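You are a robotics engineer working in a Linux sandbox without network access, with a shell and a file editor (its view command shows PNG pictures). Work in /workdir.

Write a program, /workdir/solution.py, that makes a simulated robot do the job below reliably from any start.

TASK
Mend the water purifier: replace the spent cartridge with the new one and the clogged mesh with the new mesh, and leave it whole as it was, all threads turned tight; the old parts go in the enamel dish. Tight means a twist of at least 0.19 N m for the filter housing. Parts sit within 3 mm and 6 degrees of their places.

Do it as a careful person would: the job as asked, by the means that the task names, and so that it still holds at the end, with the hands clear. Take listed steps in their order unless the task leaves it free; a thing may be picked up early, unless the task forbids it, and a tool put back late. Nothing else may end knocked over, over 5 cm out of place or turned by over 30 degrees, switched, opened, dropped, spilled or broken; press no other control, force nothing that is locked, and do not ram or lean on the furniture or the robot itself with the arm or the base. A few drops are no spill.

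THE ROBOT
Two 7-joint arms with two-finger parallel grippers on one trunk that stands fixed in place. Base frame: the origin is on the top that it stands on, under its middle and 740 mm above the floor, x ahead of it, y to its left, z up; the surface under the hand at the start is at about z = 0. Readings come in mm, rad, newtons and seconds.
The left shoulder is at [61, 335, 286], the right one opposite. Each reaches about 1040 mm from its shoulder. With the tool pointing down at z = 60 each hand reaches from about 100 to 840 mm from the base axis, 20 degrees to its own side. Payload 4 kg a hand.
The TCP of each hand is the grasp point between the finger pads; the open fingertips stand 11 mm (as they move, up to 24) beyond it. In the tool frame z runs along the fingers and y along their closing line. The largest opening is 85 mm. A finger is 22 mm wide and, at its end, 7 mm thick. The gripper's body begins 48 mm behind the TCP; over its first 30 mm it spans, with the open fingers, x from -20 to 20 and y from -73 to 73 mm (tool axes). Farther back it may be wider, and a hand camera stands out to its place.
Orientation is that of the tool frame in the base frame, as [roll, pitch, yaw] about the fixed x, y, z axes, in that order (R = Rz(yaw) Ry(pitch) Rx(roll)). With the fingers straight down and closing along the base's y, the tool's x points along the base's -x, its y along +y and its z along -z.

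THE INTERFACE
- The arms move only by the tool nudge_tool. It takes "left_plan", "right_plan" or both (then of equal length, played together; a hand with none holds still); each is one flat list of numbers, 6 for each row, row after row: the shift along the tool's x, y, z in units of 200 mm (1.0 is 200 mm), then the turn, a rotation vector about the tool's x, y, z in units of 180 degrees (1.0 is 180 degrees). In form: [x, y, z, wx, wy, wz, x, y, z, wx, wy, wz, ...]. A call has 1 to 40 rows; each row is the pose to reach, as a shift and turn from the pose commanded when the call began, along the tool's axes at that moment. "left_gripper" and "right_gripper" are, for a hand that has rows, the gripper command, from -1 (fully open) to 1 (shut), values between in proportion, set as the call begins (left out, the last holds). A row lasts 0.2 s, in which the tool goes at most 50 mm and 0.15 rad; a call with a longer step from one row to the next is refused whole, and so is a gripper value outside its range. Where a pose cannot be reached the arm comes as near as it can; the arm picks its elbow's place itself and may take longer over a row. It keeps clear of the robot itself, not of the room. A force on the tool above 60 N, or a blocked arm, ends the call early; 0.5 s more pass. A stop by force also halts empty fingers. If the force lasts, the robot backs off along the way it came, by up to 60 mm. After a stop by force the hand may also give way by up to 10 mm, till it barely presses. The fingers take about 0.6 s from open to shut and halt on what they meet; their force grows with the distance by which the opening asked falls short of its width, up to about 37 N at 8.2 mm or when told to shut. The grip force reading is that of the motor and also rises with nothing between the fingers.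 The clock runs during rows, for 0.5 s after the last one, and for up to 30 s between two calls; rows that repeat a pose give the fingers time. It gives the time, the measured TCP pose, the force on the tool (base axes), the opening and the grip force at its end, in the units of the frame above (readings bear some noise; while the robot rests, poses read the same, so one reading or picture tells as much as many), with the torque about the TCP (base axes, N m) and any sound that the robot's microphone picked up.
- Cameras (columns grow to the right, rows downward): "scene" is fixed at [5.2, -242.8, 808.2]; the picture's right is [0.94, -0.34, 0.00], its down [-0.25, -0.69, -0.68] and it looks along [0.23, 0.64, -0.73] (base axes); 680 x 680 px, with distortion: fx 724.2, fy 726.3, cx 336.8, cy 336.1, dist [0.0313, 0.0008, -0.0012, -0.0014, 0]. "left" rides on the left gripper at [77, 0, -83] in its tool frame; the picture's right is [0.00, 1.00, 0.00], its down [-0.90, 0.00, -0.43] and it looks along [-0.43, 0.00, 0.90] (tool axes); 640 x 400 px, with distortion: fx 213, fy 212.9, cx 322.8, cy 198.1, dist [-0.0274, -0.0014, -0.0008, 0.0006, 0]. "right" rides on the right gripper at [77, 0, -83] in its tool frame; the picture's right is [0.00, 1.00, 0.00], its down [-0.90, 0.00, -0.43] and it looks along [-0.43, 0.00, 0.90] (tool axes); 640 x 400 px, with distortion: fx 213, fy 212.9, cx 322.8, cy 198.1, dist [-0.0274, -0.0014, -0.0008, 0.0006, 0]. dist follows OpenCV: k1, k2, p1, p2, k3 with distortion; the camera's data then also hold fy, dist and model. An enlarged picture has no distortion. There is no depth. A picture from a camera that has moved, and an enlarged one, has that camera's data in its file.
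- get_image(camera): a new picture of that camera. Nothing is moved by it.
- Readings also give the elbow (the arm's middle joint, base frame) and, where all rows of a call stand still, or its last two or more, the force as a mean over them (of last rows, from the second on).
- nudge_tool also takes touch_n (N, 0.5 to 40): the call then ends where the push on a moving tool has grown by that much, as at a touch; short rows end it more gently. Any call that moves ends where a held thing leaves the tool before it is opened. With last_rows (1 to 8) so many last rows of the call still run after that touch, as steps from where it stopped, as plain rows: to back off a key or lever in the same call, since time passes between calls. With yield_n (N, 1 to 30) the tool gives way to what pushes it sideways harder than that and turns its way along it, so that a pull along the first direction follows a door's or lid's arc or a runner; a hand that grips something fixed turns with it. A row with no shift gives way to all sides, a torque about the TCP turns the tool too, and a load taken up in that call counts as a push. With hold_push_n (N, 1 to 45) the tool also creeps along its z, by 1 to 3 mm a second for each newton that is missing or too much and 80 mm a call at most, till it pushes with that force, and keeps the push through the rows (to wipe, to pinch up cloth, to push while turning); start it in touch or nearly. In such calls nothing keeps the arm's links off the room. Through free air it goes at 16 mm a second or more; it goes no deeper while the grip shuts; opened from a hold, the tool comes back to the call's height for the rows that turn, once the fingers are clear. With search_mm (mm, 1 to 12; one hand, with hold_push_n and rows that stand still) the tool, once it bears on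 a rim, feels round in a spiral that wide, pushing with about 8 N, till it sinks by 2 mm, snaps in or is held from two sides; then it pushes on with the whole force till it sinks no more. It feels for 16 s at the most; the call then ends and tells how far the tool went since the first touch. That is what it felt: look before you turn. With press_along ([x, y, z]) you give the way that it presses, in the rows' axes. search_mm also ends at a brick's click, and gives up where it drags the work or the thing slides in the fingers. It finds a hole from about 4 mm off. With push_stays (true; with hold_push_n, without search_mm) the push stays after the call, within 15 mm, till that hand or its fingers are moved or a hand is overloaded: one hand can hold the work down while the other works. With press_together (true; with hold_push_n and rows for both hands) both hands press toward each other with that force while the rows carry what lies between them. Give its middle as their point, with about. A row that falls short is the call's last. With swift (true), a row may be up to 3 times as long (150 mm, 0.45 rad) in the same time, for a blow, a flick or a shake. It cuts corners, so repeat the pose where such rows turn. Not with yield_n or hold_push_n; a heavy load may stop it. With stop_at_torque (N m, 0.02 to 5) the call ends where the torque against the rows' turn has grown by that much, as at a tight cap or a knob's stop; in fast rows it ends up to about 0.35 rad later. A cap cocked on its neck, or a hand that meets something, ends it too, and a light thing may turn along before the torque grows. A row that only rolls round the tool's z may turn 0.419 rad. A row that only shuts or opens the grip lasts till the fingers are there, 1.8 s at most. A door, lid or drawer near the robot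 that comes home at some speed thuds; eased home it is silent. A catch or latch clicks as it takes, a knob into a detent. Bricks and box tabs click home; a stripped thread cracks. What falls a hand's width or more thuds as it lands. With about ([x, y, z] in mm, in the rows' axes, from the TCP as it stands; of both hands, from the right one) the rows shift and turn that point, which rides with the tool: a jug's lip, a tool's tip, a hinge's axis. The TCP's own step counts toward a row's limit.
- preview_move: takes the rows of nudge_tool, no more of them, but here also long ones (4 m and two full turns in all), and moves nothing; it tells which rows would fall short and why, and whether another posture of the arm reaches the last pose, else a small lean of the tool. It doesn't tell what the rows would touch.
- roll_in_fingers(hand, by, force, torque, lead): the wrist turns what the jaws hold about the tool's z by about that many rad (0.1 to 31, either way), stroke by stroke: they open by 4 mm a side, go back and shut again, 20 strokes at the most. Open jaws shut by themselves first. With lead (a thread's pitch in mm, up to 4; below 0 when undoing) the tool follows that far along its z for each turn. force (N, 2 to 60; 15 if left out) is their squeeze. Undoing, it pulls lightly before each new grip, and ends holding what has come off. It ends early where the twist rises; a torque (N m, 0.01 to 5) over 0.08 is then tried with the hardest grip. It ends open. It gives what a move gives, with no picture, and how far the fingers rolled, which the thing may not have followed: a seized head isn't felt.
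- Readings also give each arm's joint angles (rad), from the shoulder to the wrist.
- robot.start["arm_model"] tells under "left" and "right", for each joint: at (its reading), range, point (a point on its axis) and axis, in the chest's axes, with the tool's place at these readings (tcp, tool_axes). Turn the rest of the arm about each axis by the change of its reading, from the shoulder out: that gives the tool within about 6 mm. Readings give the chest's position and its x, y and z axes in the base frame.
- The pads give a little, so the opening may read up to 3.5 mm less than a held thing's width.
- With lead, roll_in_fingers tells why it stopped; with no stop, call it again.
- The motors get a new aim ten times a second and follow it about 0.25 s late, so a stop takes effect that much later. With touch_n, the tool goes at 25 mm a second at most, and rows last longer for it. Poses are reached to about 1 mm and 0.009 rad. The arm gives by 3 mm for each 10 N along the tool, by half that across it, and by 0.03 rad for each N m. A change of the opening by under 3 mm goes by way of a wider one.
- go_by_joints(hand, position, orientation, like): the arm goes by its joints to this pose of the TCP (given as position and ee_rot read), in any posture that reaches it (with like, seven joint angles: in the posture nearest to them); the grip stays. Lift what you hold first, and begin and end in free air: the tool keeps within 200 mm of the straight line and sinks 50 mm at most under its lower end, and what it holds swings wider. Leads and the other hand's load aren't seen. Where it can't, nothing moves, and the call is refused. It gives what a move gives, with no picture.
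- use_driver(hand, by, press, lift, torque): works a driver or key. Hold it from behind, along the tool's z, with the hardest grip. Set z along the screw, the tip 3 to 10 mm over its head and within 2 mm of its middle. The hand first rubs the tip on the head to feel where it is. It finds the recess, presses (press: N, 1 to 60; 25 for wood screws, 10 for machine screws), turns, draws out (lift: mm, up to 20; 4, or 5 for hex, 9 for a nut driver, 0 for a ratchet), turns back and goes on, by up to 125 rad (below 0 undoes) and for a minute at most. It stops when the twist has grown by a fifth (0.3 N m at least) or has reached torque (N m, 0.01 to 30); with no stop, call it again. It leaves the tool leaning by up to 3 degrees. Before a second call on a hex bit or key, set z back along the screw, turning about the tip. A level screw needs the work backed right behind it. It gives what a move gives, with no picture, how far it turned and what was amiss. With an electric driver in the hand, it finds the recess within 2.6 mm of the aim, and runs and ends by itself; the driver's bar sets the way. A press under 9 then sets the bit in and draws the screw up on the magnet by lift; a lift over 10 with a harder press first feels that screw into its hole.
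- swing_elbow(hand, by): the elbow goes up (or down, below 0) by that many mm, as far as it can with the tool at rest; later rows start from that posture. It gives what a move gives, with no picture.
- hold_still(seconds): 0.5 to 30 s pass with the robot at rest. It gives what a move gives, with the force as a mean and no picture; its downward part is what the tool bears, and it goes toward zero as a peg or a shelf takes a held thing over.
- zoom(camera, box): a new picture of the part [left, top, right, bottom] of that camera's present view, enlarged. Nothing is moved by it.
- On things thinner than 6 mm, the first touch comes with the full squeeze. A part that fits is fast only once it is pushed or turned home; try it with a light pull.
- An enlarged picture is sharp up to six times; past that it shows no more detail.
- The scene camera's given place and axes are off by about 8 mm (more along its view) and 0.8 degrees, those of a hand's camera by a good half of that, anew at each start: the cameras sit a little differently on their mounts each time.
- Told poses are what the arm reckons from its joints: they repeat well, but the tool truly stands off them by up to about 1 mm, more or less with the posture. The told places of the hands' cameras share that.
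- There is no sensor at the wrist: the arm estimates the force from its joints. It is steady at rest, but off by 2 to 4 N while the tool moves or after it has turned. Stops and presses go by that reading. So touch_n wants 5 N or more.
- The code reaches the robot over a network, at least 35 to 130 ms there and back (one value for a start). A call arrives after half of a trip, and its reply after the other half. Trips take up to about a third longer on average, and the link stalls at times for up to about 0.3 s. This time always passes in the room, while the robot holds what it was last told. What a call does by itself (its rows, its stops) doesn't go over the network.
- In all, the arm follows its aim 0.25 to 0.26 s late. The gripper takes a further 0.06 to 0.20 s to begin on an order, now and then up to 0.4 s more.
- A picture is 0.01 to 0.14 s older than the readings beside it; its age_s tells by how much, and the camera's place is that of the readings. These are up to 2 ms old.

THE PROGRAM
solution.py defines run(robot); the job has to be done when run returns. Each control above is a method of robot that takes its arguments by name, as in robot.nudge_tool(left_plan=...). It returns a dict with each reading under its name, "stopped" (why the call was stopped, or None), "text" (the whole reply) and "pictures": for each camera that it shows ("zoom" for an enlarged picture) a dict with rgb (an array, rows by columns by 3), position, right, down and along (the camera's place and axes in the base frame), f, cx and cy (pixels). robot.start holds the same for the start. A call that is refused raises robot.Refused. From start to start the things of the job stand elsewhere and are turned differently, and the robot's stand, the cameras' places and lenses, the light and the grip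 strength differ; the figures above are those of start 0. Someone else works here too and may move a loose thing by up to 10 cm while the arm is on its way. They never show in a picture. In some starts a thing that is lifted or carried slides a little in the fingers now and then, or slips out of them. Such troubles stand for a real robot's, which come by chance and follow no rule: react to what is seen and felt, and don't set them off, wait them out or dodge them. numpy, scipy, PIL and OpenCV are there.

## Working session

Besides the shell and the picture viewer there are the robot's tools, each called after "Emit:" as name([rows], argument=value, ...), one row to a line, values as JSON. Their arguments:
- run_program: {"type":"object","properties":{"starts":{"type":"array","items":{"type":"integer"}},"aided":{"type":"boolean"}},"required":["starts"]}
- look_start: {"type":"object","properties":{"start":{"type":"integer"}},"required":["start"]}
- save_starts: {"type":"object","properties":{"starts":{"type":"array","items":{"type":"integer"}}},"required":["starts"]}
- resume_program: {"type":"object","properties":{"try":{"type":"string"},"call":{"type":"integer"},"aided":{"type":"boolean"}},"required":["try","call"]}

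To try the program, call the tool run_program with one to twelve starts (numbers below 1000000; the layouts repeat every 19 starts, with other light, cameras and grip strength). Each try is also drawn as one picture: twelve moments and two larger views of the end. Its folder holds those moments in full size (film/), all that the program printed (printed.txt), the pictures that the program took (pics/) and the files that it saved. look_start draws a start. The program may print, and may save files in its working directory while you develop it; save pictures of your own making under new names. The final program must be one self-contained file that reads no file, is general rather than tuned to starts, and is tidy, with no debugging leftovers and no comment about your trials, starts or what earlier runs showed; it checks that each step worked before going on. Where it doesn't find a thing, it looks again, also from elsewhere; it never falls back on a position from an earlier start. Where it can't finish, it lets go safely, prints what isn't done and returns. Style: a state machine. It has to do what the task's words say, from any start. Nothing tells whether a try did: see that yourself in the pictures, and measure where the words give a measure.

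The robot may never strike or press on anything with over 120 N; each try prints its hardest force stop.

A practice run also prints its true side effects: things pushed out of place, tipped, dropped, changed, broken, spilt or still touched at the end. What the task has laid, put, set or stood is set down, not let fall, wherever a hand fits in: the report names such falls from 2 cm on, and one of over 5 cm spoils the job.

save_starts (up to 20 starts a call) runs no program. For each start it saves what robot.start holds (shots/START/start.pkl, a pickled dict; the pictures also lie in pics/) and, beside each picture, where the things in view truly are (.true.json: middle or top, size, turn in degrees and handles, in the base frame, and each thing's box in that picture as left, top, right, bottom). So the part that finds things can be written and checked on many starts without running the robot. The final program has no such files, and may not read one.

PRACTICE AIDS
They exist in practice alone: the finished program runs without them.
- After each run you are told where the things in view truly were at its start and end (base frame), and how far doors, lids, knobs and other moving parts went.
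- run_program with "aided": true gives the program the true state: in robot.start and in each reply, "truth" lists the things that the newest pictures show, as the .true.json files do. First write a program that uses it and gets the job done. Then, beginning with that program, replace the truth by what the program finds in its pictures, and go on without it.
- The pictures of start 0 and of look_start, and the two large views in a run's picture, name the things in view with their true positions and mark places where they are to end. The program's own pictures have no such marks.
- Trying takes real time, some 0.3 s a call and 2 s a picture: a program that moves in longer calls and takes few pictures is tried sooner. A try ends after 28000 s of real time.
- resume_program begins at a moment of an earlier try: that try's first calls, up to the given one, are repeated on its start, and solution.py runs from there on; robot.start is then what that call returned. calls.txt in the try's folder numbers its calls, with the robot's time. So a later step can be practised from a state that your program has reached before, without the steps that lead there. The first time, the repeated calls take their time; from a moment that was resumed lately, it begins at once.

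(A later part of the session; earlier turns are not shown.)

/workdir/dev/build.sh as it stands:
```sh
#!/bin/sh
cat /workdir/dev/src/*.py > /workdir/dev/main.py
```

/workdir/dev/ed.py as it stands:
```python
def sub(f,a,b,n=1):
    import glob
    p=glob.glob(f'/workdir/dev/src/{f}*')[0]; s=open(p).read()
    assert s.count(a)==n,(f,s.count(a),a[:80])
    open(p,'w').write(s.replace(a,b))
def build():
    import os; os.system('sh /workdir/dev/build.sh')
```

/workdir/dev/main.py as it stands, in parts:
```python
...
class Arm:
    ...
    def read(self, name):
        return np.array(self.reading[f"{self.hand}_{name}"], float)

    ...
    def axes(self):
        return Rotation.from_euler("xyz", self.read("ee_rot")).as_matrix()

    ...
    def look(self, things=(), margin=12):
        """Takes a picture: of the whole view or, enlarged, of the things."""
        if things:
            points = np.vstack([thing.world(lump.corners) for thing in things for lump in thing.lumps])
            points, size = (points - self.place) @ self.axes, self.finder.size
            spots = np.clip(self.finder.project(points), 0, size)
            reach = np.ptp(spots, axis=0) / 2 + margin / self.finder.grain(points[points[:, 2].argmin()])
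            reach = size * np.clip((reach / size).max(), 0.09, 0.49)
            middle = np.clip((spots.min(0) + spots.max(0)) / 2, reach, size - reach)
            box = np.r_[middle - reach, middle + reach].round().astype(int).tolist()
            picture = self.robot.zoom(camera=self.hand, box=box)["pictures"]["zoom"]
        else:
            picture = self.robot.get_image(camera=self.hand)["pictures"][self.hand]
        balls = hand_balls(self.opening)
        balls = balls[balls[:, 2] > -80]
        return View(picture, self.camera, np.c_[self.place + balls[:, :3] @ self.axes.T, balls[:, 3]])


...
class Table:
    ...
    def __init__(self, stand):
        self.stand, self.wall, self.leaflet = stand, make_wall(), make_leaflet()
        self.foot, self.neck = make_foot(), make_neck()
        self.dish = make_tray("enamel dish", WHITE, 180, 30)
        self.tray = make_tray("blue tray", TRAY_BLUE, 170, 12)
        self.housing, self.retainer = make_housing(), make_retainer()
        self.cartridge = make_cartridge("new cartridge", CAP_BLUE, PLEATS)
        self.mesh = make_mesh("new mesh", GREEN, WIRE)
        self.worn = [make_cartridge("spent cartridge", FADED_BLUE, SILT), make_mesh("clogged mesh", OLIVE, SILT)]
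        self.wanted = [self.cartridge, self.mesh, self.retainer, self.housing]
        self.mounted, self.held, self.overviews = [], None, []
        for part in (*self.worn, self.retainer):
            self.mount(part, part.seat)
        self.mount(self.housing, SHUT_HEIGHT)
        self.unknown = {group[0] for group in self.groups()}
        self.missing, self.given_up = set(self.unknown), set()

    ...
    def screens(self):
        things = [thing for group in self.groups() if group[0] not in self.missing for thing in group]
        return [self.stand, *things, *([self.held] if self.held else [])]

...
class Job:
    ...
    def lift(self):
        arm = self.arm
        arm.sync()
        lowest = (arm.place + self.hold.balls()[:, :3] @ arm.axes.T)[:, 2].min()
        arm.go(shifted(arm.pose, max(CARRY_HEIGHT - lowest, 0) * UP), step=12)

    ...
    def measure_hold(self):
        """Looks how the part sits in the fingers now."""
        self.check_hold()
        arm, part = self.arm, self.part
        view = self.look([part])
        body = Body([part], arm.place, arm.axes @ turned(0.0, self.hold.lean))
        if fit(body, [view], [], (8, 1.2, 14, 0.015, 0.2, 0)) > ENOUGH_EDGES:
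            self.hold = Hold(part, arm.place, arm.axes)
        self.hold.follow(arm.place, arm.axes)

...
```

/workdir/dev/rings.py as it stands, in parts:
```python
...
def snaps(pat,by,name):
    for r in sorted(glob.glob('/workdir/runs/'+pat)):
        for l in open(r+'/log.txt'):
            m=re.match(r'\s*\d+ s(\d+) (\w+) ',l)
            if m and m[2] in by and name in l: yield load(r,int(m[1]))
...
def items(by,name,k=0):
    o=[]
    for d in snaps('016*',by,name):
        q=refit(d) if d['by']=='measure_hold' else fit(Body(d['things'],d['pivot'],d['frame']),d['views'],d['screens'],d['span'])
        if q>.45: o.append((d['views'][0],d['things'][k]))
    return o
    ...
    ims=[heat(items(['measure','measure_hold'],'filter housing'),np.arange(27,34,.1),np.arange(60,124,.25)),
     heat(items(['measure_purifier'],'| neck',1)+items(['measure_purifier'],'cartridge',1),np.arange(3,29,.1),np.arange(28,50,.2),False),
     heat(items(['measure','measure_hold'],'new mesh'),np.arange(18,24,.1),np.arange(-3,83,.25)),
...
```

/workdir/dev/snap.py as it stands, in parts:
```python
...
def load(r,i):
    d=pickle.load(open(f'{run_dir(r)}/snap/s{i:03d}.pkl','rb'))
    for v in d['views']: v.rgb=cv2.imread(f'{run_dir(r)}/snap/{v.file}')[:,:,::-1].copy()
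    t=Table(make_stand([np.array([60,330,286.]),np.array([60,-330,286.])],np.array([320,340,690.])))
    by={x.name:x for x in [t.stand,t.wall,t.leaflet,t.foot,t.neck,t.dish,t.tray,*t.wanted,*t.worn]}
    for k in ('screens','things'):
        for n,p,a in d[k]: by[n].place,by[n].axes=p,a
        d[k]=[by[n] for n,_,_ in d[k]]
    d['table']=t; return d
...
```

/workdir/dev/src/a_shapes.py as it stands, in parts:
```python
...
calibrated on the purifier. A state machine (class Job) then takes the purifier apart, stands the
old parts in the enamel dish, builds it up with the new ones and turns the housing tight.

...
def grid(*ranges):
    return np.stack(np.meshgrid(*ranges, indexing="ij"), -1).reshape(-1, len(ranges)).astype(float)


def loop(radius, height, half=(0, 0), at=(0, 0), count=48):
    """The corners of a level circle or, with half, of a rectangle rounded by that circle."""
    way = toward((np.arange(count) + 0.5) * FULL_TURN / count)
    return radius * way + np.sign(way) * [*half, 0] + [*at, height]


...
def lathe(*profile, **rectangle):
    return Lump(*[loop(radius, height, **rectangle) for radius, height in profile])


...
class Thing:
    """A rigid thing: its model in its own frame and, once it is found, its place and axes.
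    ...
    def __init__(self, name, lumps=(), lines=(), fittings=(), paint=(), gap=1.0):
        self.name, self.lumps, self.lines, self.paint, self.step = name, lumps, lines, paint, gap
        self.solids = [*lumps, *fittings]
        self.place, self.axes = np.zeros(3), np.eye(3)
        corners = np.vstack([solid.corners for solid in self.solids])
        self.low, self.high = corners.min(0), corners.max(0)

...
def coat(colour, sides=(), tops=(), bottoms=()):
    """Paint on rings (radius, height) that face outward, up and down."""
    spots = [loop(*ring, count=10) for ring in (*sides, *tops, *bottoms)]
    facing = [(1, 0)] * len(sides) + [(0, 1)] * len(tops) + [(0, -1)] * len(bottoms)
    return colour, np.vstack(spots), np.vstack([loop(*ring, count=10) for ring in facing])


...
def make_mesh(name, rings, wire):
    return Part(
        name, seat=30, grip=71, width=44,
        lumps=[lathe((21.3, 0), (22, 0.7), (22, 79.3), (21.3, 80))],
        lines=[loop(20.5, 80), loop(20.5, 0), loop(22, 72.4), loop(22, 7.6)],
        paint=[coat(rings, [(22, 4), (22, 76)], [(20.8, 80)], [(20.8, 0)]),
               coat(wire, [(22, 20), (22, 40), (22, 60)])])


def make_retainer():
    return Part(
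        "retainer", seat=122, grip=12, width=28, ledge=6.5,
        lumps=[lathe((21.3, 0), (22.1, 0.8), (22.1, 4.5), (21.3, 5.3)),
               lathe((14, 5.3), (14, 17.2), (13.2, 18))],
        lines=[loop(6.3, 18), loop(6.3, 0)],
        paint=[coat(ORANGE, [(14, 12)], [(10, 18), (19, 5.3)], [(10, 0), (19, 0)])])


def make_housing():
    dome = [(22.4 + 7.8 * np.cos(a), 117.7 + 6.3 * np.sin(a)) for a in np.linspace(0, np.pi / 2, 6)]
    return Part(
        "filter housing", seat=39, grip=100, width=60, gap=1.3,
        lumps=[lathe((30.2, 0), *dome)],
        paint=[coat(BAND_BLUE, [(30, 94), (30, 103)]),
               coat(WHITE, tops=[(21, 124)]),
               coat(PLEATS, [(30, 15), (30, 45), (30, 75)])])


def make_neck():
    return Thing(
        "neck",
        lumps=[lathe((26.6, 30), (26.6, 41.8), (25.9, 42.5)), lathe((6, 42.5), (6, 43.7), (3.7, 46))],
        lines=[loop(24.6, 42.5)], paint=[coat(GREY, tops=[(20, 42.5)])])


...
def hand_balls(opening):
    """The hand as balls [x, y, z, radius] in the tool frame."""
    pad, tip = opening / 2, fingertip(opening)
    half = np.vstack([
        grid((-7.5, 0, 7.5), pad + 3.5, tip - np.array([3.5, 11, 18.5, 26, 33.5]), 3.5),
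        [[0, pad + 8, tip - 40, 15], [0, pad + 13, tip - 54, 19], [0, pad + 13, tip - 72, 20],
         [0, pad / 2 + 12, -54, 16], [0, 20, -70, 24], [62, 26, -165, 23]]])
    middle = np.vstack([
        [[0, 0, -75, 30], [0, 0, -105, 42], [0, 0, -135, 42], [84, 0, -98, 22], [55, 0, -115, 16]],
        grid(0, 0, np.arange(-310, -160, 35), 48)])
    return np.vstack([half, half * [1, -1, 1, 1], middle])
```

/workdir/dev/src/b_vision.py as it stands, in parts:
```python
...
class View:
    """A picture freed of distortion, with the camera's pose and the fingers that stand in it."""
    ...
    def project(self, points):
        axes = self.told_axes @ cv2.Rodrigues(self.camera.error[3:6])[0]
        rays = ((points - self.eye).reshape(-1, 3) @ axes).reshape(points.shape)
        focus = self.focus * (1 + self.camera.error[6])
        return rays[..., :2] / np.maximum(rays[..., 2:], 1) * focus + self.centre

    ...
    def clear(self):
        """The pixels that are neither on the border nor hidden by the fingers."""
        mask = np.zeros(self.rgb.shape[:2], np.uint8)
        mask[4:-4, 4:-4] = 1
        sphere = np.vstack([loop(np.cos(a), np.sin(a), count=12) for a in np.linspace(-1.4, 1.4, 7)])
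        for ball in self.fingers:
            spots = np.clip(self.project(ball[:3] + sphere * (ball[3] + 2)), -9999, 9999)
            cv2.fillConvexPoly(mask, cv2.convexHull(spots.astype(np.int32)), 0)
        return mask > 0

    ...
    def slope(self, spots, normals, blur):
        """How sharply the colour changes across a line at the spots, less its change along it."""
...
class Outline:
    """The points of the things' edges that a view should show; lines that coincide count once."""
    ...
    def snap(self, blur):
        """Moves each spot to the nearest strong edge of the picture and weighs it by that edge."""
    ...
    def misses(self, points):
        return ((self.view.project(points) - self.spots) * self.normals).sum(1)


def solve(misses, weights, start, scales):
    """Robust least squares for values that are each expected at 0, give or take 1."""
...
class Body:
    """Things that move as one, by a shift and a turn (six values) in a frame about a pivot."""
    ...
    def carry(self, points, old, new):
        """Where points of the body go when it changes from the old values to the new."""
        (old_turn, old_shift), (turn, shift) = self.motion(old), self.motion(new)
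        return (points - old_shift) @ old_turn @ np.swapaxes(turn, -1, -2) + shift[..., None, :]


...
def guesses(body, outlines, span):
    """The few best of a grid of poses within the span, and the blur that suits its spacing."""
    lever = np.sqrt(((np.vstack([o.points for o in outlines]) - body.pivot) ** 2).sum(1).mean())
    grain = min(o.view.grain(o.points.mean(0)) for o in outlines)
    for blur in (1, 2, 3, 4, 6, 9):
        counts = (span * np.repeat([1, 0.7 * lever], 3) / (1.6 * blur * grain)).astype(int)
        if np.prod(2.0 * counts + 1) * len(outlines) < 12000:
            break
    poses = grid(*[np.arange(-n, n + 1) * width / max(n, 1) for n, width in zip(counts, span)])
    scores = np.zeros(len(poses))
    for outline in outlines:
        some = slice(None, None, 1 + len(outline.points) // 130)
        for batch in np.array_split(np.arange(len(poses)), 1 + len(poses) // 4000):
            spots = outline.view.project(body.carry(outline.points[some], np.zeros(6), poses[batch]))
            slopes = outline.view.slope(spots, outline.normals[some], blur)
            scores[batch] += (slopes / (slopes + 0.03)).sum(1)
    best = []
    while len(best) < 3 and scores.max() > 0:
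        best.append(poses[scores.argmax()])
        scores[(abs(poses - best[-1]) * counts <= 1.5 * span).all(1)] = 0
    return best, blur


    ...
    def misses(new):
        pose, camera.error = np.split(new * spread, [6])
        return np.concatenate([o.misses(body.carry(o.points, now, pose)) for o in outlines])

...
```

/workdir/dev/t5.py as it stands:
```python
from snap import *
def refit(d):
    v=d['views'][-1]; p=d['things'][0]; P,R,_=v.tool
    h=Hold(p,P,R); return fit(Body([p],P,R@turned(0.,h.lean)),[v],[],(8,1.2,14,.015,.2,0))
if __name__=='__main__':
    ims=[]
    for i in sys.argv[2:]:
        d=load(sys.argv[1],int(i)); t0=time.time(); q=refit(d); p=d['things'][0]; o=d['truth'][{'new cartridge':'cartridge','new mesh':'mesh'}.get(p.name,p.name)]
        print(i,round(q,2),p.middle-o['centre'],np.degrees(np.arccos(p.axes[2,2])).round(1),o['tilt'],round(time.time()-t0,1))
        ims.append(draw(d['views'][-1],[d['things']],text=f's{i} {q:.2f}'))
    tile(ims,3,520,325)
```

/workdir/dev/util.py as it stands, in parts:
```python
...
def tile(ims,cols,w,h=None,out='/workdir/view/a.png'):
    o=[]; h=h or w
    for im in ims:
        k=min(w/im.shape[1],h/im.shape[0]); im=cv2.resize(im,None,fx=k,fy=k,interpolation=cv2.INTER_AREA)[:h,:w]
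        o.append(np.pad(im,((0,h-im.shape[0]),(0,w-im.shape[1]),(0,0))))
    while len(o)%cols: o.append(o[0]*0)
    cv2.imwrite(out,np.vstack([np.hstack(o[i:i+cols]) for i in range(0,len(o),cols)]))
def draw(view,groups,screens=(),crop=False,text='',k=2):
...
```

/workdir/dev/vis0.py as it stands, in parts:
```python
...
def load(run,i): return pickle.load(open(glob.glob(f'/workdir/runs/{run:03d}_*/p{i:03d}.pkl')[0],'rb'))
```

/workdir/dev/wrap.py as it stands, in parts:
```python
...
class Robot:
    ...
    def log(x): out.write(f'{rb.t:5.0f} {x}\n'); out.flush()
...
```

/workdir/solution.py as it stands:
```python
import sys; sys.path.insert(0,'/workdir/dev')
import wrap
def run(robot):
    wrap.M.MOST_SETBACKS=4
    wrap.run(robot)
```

View /workdir/view/a.png

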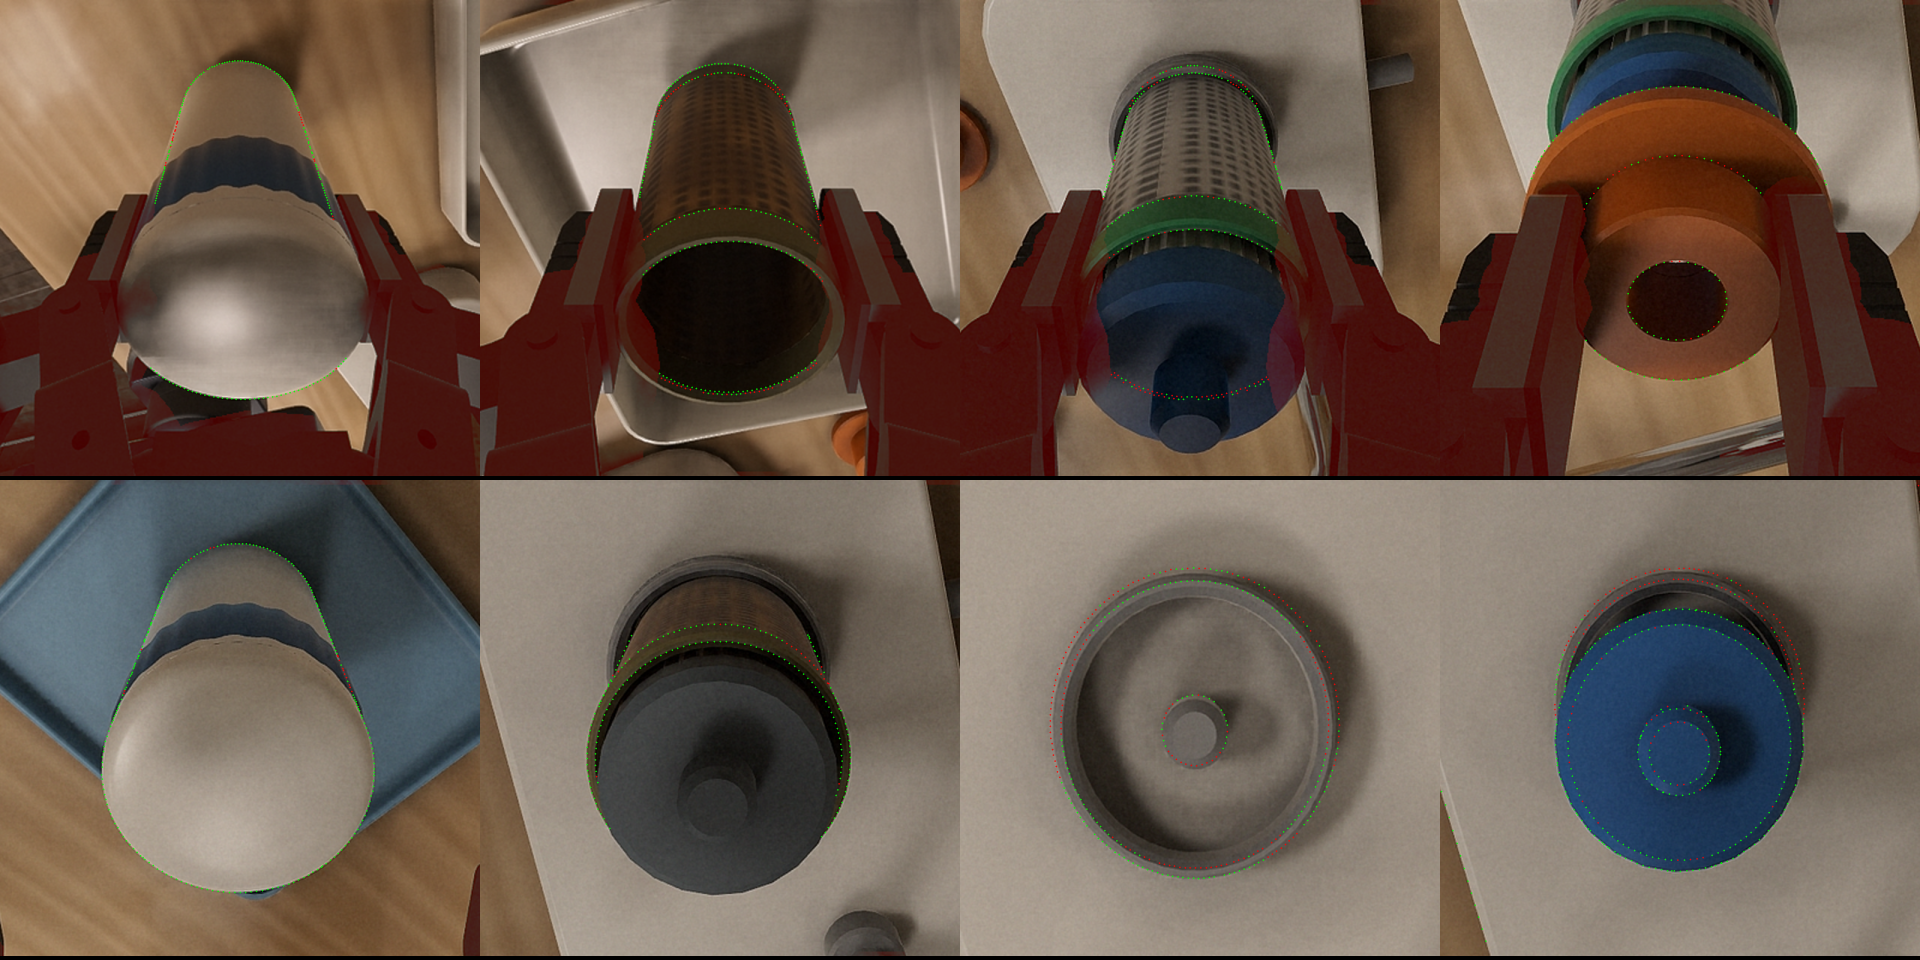

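```bash
cd /workdir/dev; python - <<'E'
from ed import *
sub('a',"""        lumps=[lathe((30.2, 0), *dome)],
""","""        lumps=[lathe((30.2, 0), *dome)], lines=[loop(30.3, 83.7), loop(30.3, 108.2)],
""")
sub('a',"""    return np.vstack([half, half * [1, -1, 1, 1], middle])
""","""    return np.vstack([half, half * [1, -1, 1, 1], middle])


def hand_hulls(opening):
    \"\"\"What the camera sees of the hand, as clouds of points in the tool frame.\"\"\"
    balls = hand_balls(opening)
    balls = balls[balls[:, 2] > -80]
    sphere = np.vstack([loop(np.cos(a), np.sin(a), count=12) for a in np.linspace(-1.4, 1.4, 7)])
    hulls = balls[:, None, :3] + sphere * (balls[:, None, 3:] + 2)
    finger = balls[:, 2] > -50
    side = np.sign(balls[finger, 1:2])
    hulls[finger, :, 1] = side * np.maximum(side * hulls[finger, :, 1], opening / 2 - 0.5)
    return hulls
""")
sub('b',"""        sphere = np.vstack([loop(np.cos(a), np.sin(a), count=12) for a in np.linspace(-1.4, 1.4, 7)])
        for ball in self.fingers:
            spots = np.clip(self.project(ball[:3] + sphere * (ball[3] + 2)), -9999, 9999)
""","""        for hull in self.fingers:
            spots = np.clip(self.project(hull), -9999, 9999)
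""")
sub('c',"""        balls = hand_balls(self.opening)
        balls = balls[balls[:, 2] > -80]
        return View(picture, self.camera, np.c_[self.place + balls[:, :3] @ self.axes.T, balls[:, 3]])
""","""        return View(picture, self.camera, self.place + hand_hulls(self.opening) @ self.axes.T)
""")
sub('b',"""    lever = np.sqrt(((np.vstack([o.points for o in outlines]) - body.pivot) ** 2).sum(1).mean())
    grain = min(o.view.grain(o.points.mean(0)) for o in outlines)
    for blur in (1, 2, 3, 4, 6, 9):
        counts = (span * np.repeat([1, 0.7 * lever], 3) / (1.6 * blur * grain)).astype(int)
        if np.prod(2.0 * counts + 1) * len(outlines) < 12000:
            break
    poses = grid(*[np.arange(-n, n + 1) * width / max(n, 1) for n, width in zip(counts, span)])
""","""    rates = np.array([np.concatenate([o.misses(body.carry(o.points, np.zeros(6), way / 10)) for o in outlines])
                      for way in np.diag(span)]) * 10
    ways, gains, _ = np.linalg.svd(rates / np.sqrt(rates.shape[1]), full_matrices=False)
    extents = np.minimum(abs(ways).sum(0), 1.4)
    for blur in (1, 2, 3, 4, 6, 9):
        counts = (extents * gains / (1.3 * blur)).round().astype(int)
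        if np.prod(2.0 * counts + 1) * len(outlines) < 20000:
            break
    cells = grid(*[np.arange(-count, count + 1) for count in counts])
    poses = cells * extents / np.maximum(counts, 1) @ ways.T
    cells, poses = cells[abs(poses).max(1) < 1.3], poses[abs(poses).max(1) < 1.3] * span
""")
sub('b',"""    while len(best) < 3 and scores.max() > 0:
        best.append(poses[scores.argmax()])
        scores[(abs(poses - best[-1]) * counts <= 1.5 * span).all(1)] = 0
""","""    least = 0.75 * scores.max()
    while len(best) < 1 + 5 // len(outlines) and scores.max() > least:
        best.append(poses[scores.argmax()])
        scores[abs(cells - cells[scores.argmax()]).max(1) < 1.5] = 0
""")
build()
E
python - <<'E'
s=open('/workdir/dev/snap.py').read()
s=s.replace("[:,:,::-1].copy()\n    t=Table","[:,:,::-1].copy(); v.fingers=v.tool[0]+hand_hulls(v.tool[2])@v.tool[1].T\n    t=Table")
open('/workdir/dev/snap.py','w').write(s)
E
cat > dims.py <<'E'
from rings import *
from scipy.optimize import minimize
def neck(d):
    ro,ri,c,h,rs,hs,cs=d
    return Thing('neck',lumps=[lathe((ro,30),(ro,h-c))],lines=[loop(ro,h-c),loop(ro-c,h),loop(ri+c,h),loop(ri,h-c),loop(rs,hs-cs),loop(rs-cs,hs)]),
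def mesh(d):
    ro,ri,c,b=d
    return Thing('m',lumps=[lathe((ro-c,0),(ro,c),(ro,80-c))],lines=[loop(ro,80-c),loop(ro-c,80),loop(ri+c,80),loop(ri,80-c),loop(ro,80-b),loop(ro,b)]),
def local(things,v,screens,span):
    body=Body(things); span=np.array(span); values=np.zeros(6)
    for blur in (2,1,1):
        now=values*span; body.put(now); o=Outline(v,things,[s for s in screens if s not in things]).snap(blur)
        values=solve(lambda new:o.misses(body.carry(o.points,now,new*span)),o.weights,values,(1.5*blur,.7*blur))
    body.put(values*span)
def run(mk,d0,S,k):
    d=np.array(d0,float)
    def setd(d):
        m=mk(d)[0]
        for s in S: t=s['things'][k]; t.lumps,t.lines,t.solids=m.lumps,m.lines,m.solids
    def score(d):
        setd(d); tot=0
        for s in S:
            v=s['views'][0]; t=s['things'][k]; o=Outline(v,[t],[x for x in s['screens'] if x is not t and x.name not in('stand','leaflet','enamel dish','blue tray')])
            if len(o.points): sl=v.slope(o.spots[None],o.normals[None],1); tot+=(sl/(sl+.03)).mean()
        return tot/len(S)
    for it,st in enumerate((.5,.3,.15,.1)):
        setd(d)
        for s in S: local(s['things'],s['views'][0],s['screens'],(1,1,.3 if k else 1,0,0,.01*k))
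        for j in range(len(d)):
            c=[d+np.eye(len(d))[j]*a*st*(2 if d[j]>30 else 1) for a in (-2,-1,0,1,2)]; c=[x for x in c if x.min()>.05]; sc=[score(x) for x in c]; d=c[np.argmax(sc)]
        print(d,max(sc),flush=True)
def prep(it):
    o=[]
    for d in it:
        q=refit(d) if d['by']=='measure_hold' else fit(Body(d['things'],d['pivot'],d['frame']),d['views'],d['screens'],d['span'])
        if q>.45: o.append(d)
    return o
if sys.argv[1]=='neck': run(neck,[25.8,22.7,.8,42,5.6,46,1.5],prep([*snaps('016*',['measure_purifier'],'| neck'),*snaps('016*',['measure_purifier'],'cartridge')]),1)
else: run(mesh,[22,20,.6,7.6],prep(snaps('016*',['measure'],'mesh'))+prep(snaps('016*',['measure_hold'],'clogged mesh')),0)
E
export OPENBLAS_NUM_THREADS=1; python dims.py neck > /tmp/b2 & python dims.py mesh; wait; cat /tmp/b2
```

```text
[22.  21.   0.6  8.1] 0.6688964
[22.  21.   0.6  8.4] 0.67354596
[22.   20.85  0.6   8.7 ] 0.68202096
[22.   20.85  0.6   8.9 ] 0.6898407
[24.8 23.7  0.3 44.   5.6 45.   2. ] 0.5625886
[24.5 24.3  0.3 44.   5.9 45.   2. ] 0.6284229
[24.35 24.3   0.15 43.4   5.75 45.    2.  ] 0.6431681
[24.25 24.2   0.05 43.4   5.85 45.2   2.  ] 0.66099364
```

```bash
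cd /workdir/dev; python - <<'E'
from ed import *
sub('a',"""        lumps=[lathe((26.6, 30), (26.6, 41.8), (25.9, 42.5)), lathe((6, 42.5), (6, 43.7), (3.7, 46))],
        lines=[loop(24.6, 42.5)], paint=[coat(GREY, tops=[(20, 42.5)])])""","""        lumps=[lathe((26, 30), (26, 40.6), (24.6, 42))],
        lines=[loop(24.6, 42), loop(22.5, 42), loop(5.9, 43.2), loop(3.9, 45.2)],
        paint=[coat(GREY, tops=[(20, 42)])])""")
sub('a',"""        lumps=[lathe((21.3, 0), (22, 0.7), (22, 79.3), (21.3, 80))],
        lines=[loop(20.5, 80), loop(20.5, 0), loop(22, 72.4), loop(22, 7.6)],""","""        lumps=[lathe((21.3, 0), (22, 0.7), (22, 79.3), (21.3, 80))],
        lines=[loop(20.6, 80), loop(22, 79.3), loop(22, 72), loop(22, 8), loop(22, 0.7), loop(20.6, 0)],""")
build()
E
python - <<'E'
from t5 import *
ims=[]
for r,i in (('016_start0',72),('016_start3',66),('016_start0',84),('016_start0',79),('016_start1',47)):
    d=load(r,i); q=fit(Body(d['things'],d['pivot'],d['frame']),d['views'],d['screens'],d['span']); v=d['views'][0]
    v.rgb=np.clip(255*(v.rgb/255.)**.6,0,255).astype(np.uint8)
    ims.append(draw(v,[d['things'][1:] or d['things']],crop=True,k=3,text=f'{q:.2f}'))
d=load('016_start0',80); q=refit(d); ims.append(draw(d['views'][0],[d['things']],crop=True,k=3,text=f'{q:.2f}'))
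tile(ims,3,600,640)
E
```

```text
(no output)
```

View /workdir/view/a.png

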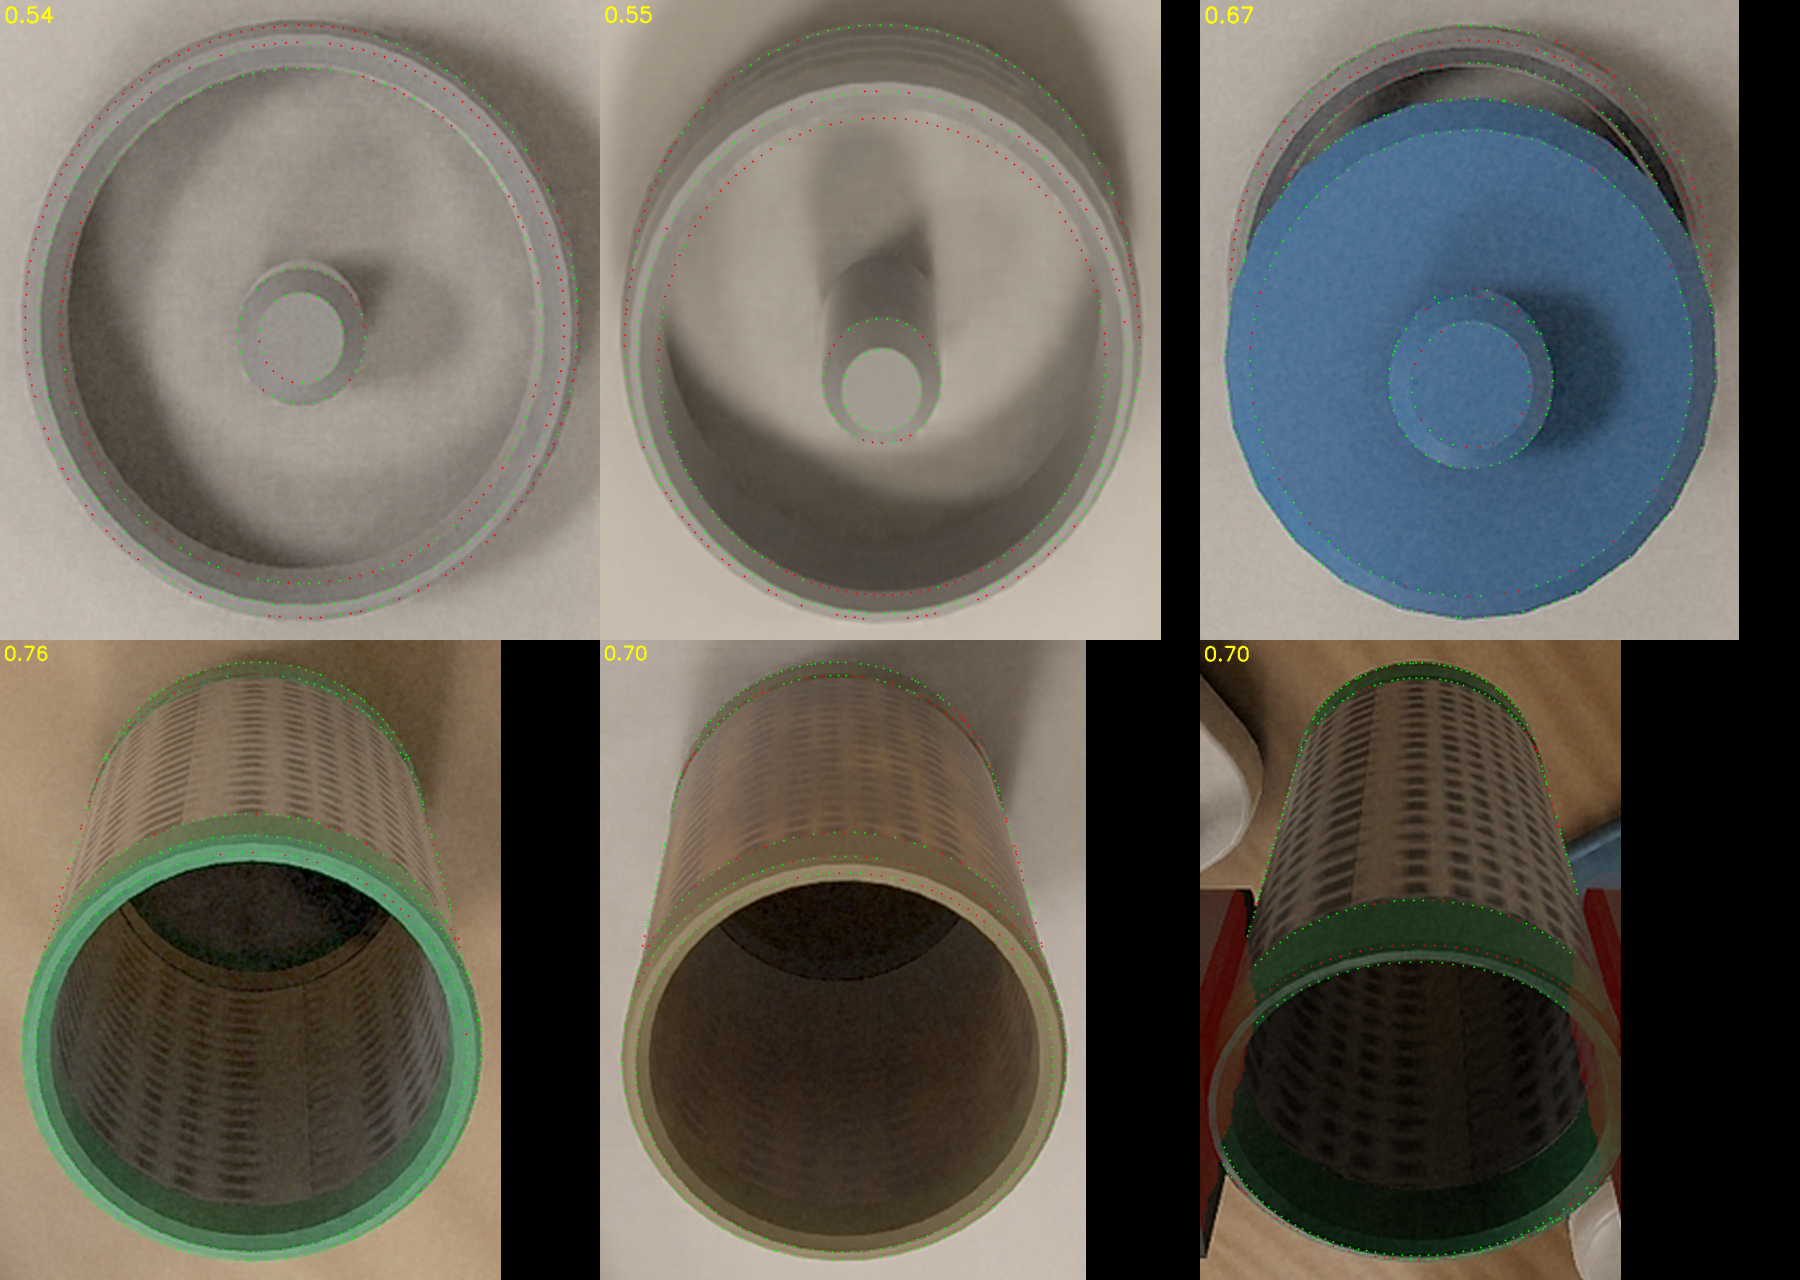

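```bash
cd /workdir/dev; python - <<'E'
from ed import *
sub('a',"""        lumps=[lathe((26, 30), (26, 40.6), (24.6, 42))],
        lines=[loop(24.6, 42), loop(22.5, 42), loop(5.9, 43.2), loop(3.9, 45.2)],""","""        lumps=[lathe((26, 30), (25.7, 40.8))],
        lines=[loop(25.4, 42.5), loop(24.3, 42.5), loop(22.5, 40.8), loop(5.9, 43.2), loop(3.9, 45.2)],""")
sub('a',"""        lumps=[lathe((21.3, 0), (22, 0.7), (22, 79.3), (21.3, 80))],
        lines=[loop(20.6, 80), loop(22, 79.3), loop(22, 72), loop(22, 8), loop(22, 0.7), loop(20.6, 0)],""","""        lumps=[lathe((21.9, 0), (21.9, 79))],
        lines=[loop(19.6, 79), loop(20.7, 80), loop(21.8, 80), loop(21.9, 72.2), loop(21.9, 7.8), loop(20.3, 0)],""")
sub('a',"corners = np.vstack([solid.corners for solid in self.solids])","corners = np.vstack([*lines, *[solid.corners for solid in self.solids]])")
sub('a',"""lathe((21.3, 0), (22.1, 0.8), (22.1, 4.5), (21.3, 5.3)),
               lathe((14, 5.3), (14, 17.2), (13.2, 18))],
        lines=[loop(6.3, 18), loop(6.3, 0)],""","""lathe((21.3, 0), (22.1, 0.8), (22.1, 4.5), (21.3, 5.3)),
               lathe((14, 5.3), (14, 17.2), (13.2, 18))],
        lines=[loop(13.2, 18), loop(6.3, 18), loop(6.3, 0)],""")
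sub('a',"finger = balls[:, 2] > -50","finger = abs(balls[:, 1]) > opening / 2")
build()
E
export OPENBLAS_NUM_THREADS=1; python bench.py '016*' measure_hold & python bench.py '016*' measure_hold 1 > /tmp/b2; wait; cat /tmp/b2;  python bench.py '016*' measure_purifier 1 & python bench.py '016*' measure 1 > /tmp/b2; wait; cat /tmp/b2
```

```text
016_start1 73 new cartridge 0.7 [-2.6   3.04 -0.87] 1.2
filter housing   24 q [0.68 0.75] mean [-0.44  0.5  -0.15  0.03] sd [0.7  0.93 0.55 0.39]
retainer         24 q [0.68 0.76] mean [-0.29  0.84  0.29  0.09] sd [0.68 0.9  0.54 0.52]
clogged mesh     12 q [0.62 0.67] mean [-0.46  0.61 -0.59 -0.02] sd [0.69 0.94 0.81 0.41]
spent cartridge  12 q [0.7  0.72] mean [-0.51  0.25 -0.13  0.03] sd [0.8  0.79 0.95 0.31]
new cartridge    33 q [0.52 0.71] mean [-0.42  0.29 -0.75 -0.4 ] sd [0.92 0.89 0.52 0.95]
new mesh         13 q [0.44 0.7 ] mean [-0.53  0.42 -0.49  0.14] sd [0.7  0.9  0.8  0.38]
26.500628232955933
016_start0 86 new mesh 0.48 [-0.3  -0.17 -8.17] 6.3
016_start1 73 new cartridge 0.7 [-2.57  3.19 -0.87] 1.2
016_start1 87 new mesh 0.48 [-1.1   1.05  7.68] 3.0
016_start3 81 new mesh 0.42 [0.21 1.14 4.51] 2.7
016_start8 84 new cartridge 0.48 [ 1.38 -0.28 -2.02] -2.8
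016_start8 90 new cartridge 0.43 [ 2.98 -1.78  0.56] -4.6
016_start8 94 new cartridge 0.45 [ 2.81 -0.32 -2.86] -4.6
016_start8 95 new cartridge 0.48 [ 1.44 -0.79 -2.2 ] -2.8
016_start8 136 new mesh 0.46 [-1.04 -0.15 -6.56] 5.4
filter housing   24 q [0.57 0.75] mean [-0.44  0.48 -0.21  0.03] sd [0.7  0.89 0.6  0.41]
retainer         24 q [0.69 0.75] mean [-0.3   0.83  0.28  0.11] sd [0.68 0.89 0.54 0.51]
clogged mesh     12 q [0.57 0.67] mean [-0.43  0.67 -0.6   0.14] sd [0.73 0.84 0.9  0.44]
spent cartridge  12 q [0.54 0.72] mean [-0.58  0.26 -0.08  0.2 ] sd [0.8  0.72 1.   0.49]
new cartridge    33 q [0.43 0.72] mean [-0.28  0.31 -0.75 -0.55] sd [1.28 0.95 0.74 1.42]
new mesh         13 q [0.42 0.7 ] mean [-0.5   0.51 -0.66  1.5 ] sd [0.72 0.85 3.86 2.15]
25.55438756942749
016_start1 27 retainer 0.62 [-1.4   2.83  0.57] 0.1
016_start8 106 neck 0.56 [-1.43  2.34 -1.95] 0.0
filter housing   8 q [0.65 0.83] mean [-0.46  0.76  0.05  0.08] sd [0.72 0.96 0.86 0.05]
retainer         8 q [0.61 0.7 ] mean [-0.24  1.03  0.05  0.08] sd [0.79 0.98 0.86 0.05]
clogged mesh     4 q [0.6  0.63] mean [-0.33  0.95  0.25  0.09] sd [0.6  0.82 0.47 0.04]
spent cartridge  4 q [0.62 0.68] mean [-0.23  0.8   0.25  0.09] sd [0.5  0.99 0.47 0.04]
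neck             6 q [0.56 0.63] mean [-0.25  0.86 -0.48  0.06] sd [0.61 0.96 1.1  0.05]
new cartridge    4 q [0.65 0.67] mean [ 0.11  0.82 -0.14  0.08] sd [0.51 0.62 1.08 0.06]
new mesh         4 q [0.53 0.62] mean [ 0.04  1.06 -0.14  0.08] sd [0.52 0.66 1.08 0.06]
8.130707740783691
016_start1 40 clogged mesh 0.54 [-1.85  4.48  5.79] 0.0
016_start1 88 new mesh 0.48 [-1.6   2.11  3.95] 0.0
016_start3 39 clogged mesh 0.61 [-1.44 -2.34 -3.52] 0.0
016_start8 109 new cartridge 0.14 [-9.75  7.1  -4.15] 0.0
016_start8 110 new cartridge 0.12 [-11.82   8.66   1.64] 5.4
016_start8 118 new cartridge 0.53 [-3.65  1.59 -0.04] 5.0
filter housing   16 q [0.76 0.82] mean [-0.48  0.76  0.45  0.  ] sd [0.64 0.95 0.55 0.  ]
retainer         16 q [0.72 0.8 ] mean [-0.22  0.92  0.37  0.  ] sd [0.64 0.95 0.55 0.  ]
clogged mesh     8 q [0.54 0.7 ] mean [-0.56  0.63  0.35  0.  ] sd [0.93 1.94 2.45 0.  ]
spent cartridge  8 q [0.7  0.72] mean [-0.59  0.84 -0.15  0.  ] sd [0.68 0.92 0.84 0.  ]
new cartridge    12 q [0.12 0.74] mean [-2.4   1.96 -0.94  0.82] sd [3.93 2.76 1.28 1.98]
new mesh         8 q [0.48 0.73] mean [-0.33  0.6   0.57  0.  ] sd [0.97 0.97 1.39 0.  ]
12.09823989868164
```

```bash
cd /workdir/dev; python - <<'E'
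from ed import *
sub('e',"if fit(body, [view], [], (8,","if fit(body, [view], self.table.screens(), (8,")
build()
E
cat > sum.sh <<'E'
#!/bin/sh
# summary of a batch: sum.sh 017
for d in $(ls -d /workdir/runs/$1_start* | sort -V); do echo "--- $(basename $d): $(grep -E 'END|CRASH' $d/log.txt | cut -c1-200) previews short: $(grep -c 'preview SHORT' $d/log.txt)"; grep -E '!!|REFUSED' $d/log.txt | cut -c1-130; grep -A30 CRASH $d/log.txt | tail -6; done
E
chmod +x sum.sh; sed -i 's/MOST_SETBACKS=4/MOST_SETBACKS=8/' ../solution.py; sed -i '1s/^/import os; os.environ["OPENBLAS_NUM_THREADS"]="1"\n/' ../solution.py; cat ../solution.py
```

```text
import os; os.environ["OPENBLAS_NUM_THREADS"]="1"
import sys; sys.path.insert(0,'/workdir/dev')
import wrap
def run(robot):
    wrap.M.MOST_SETBACKS=8
    wrap.run(robot)
```

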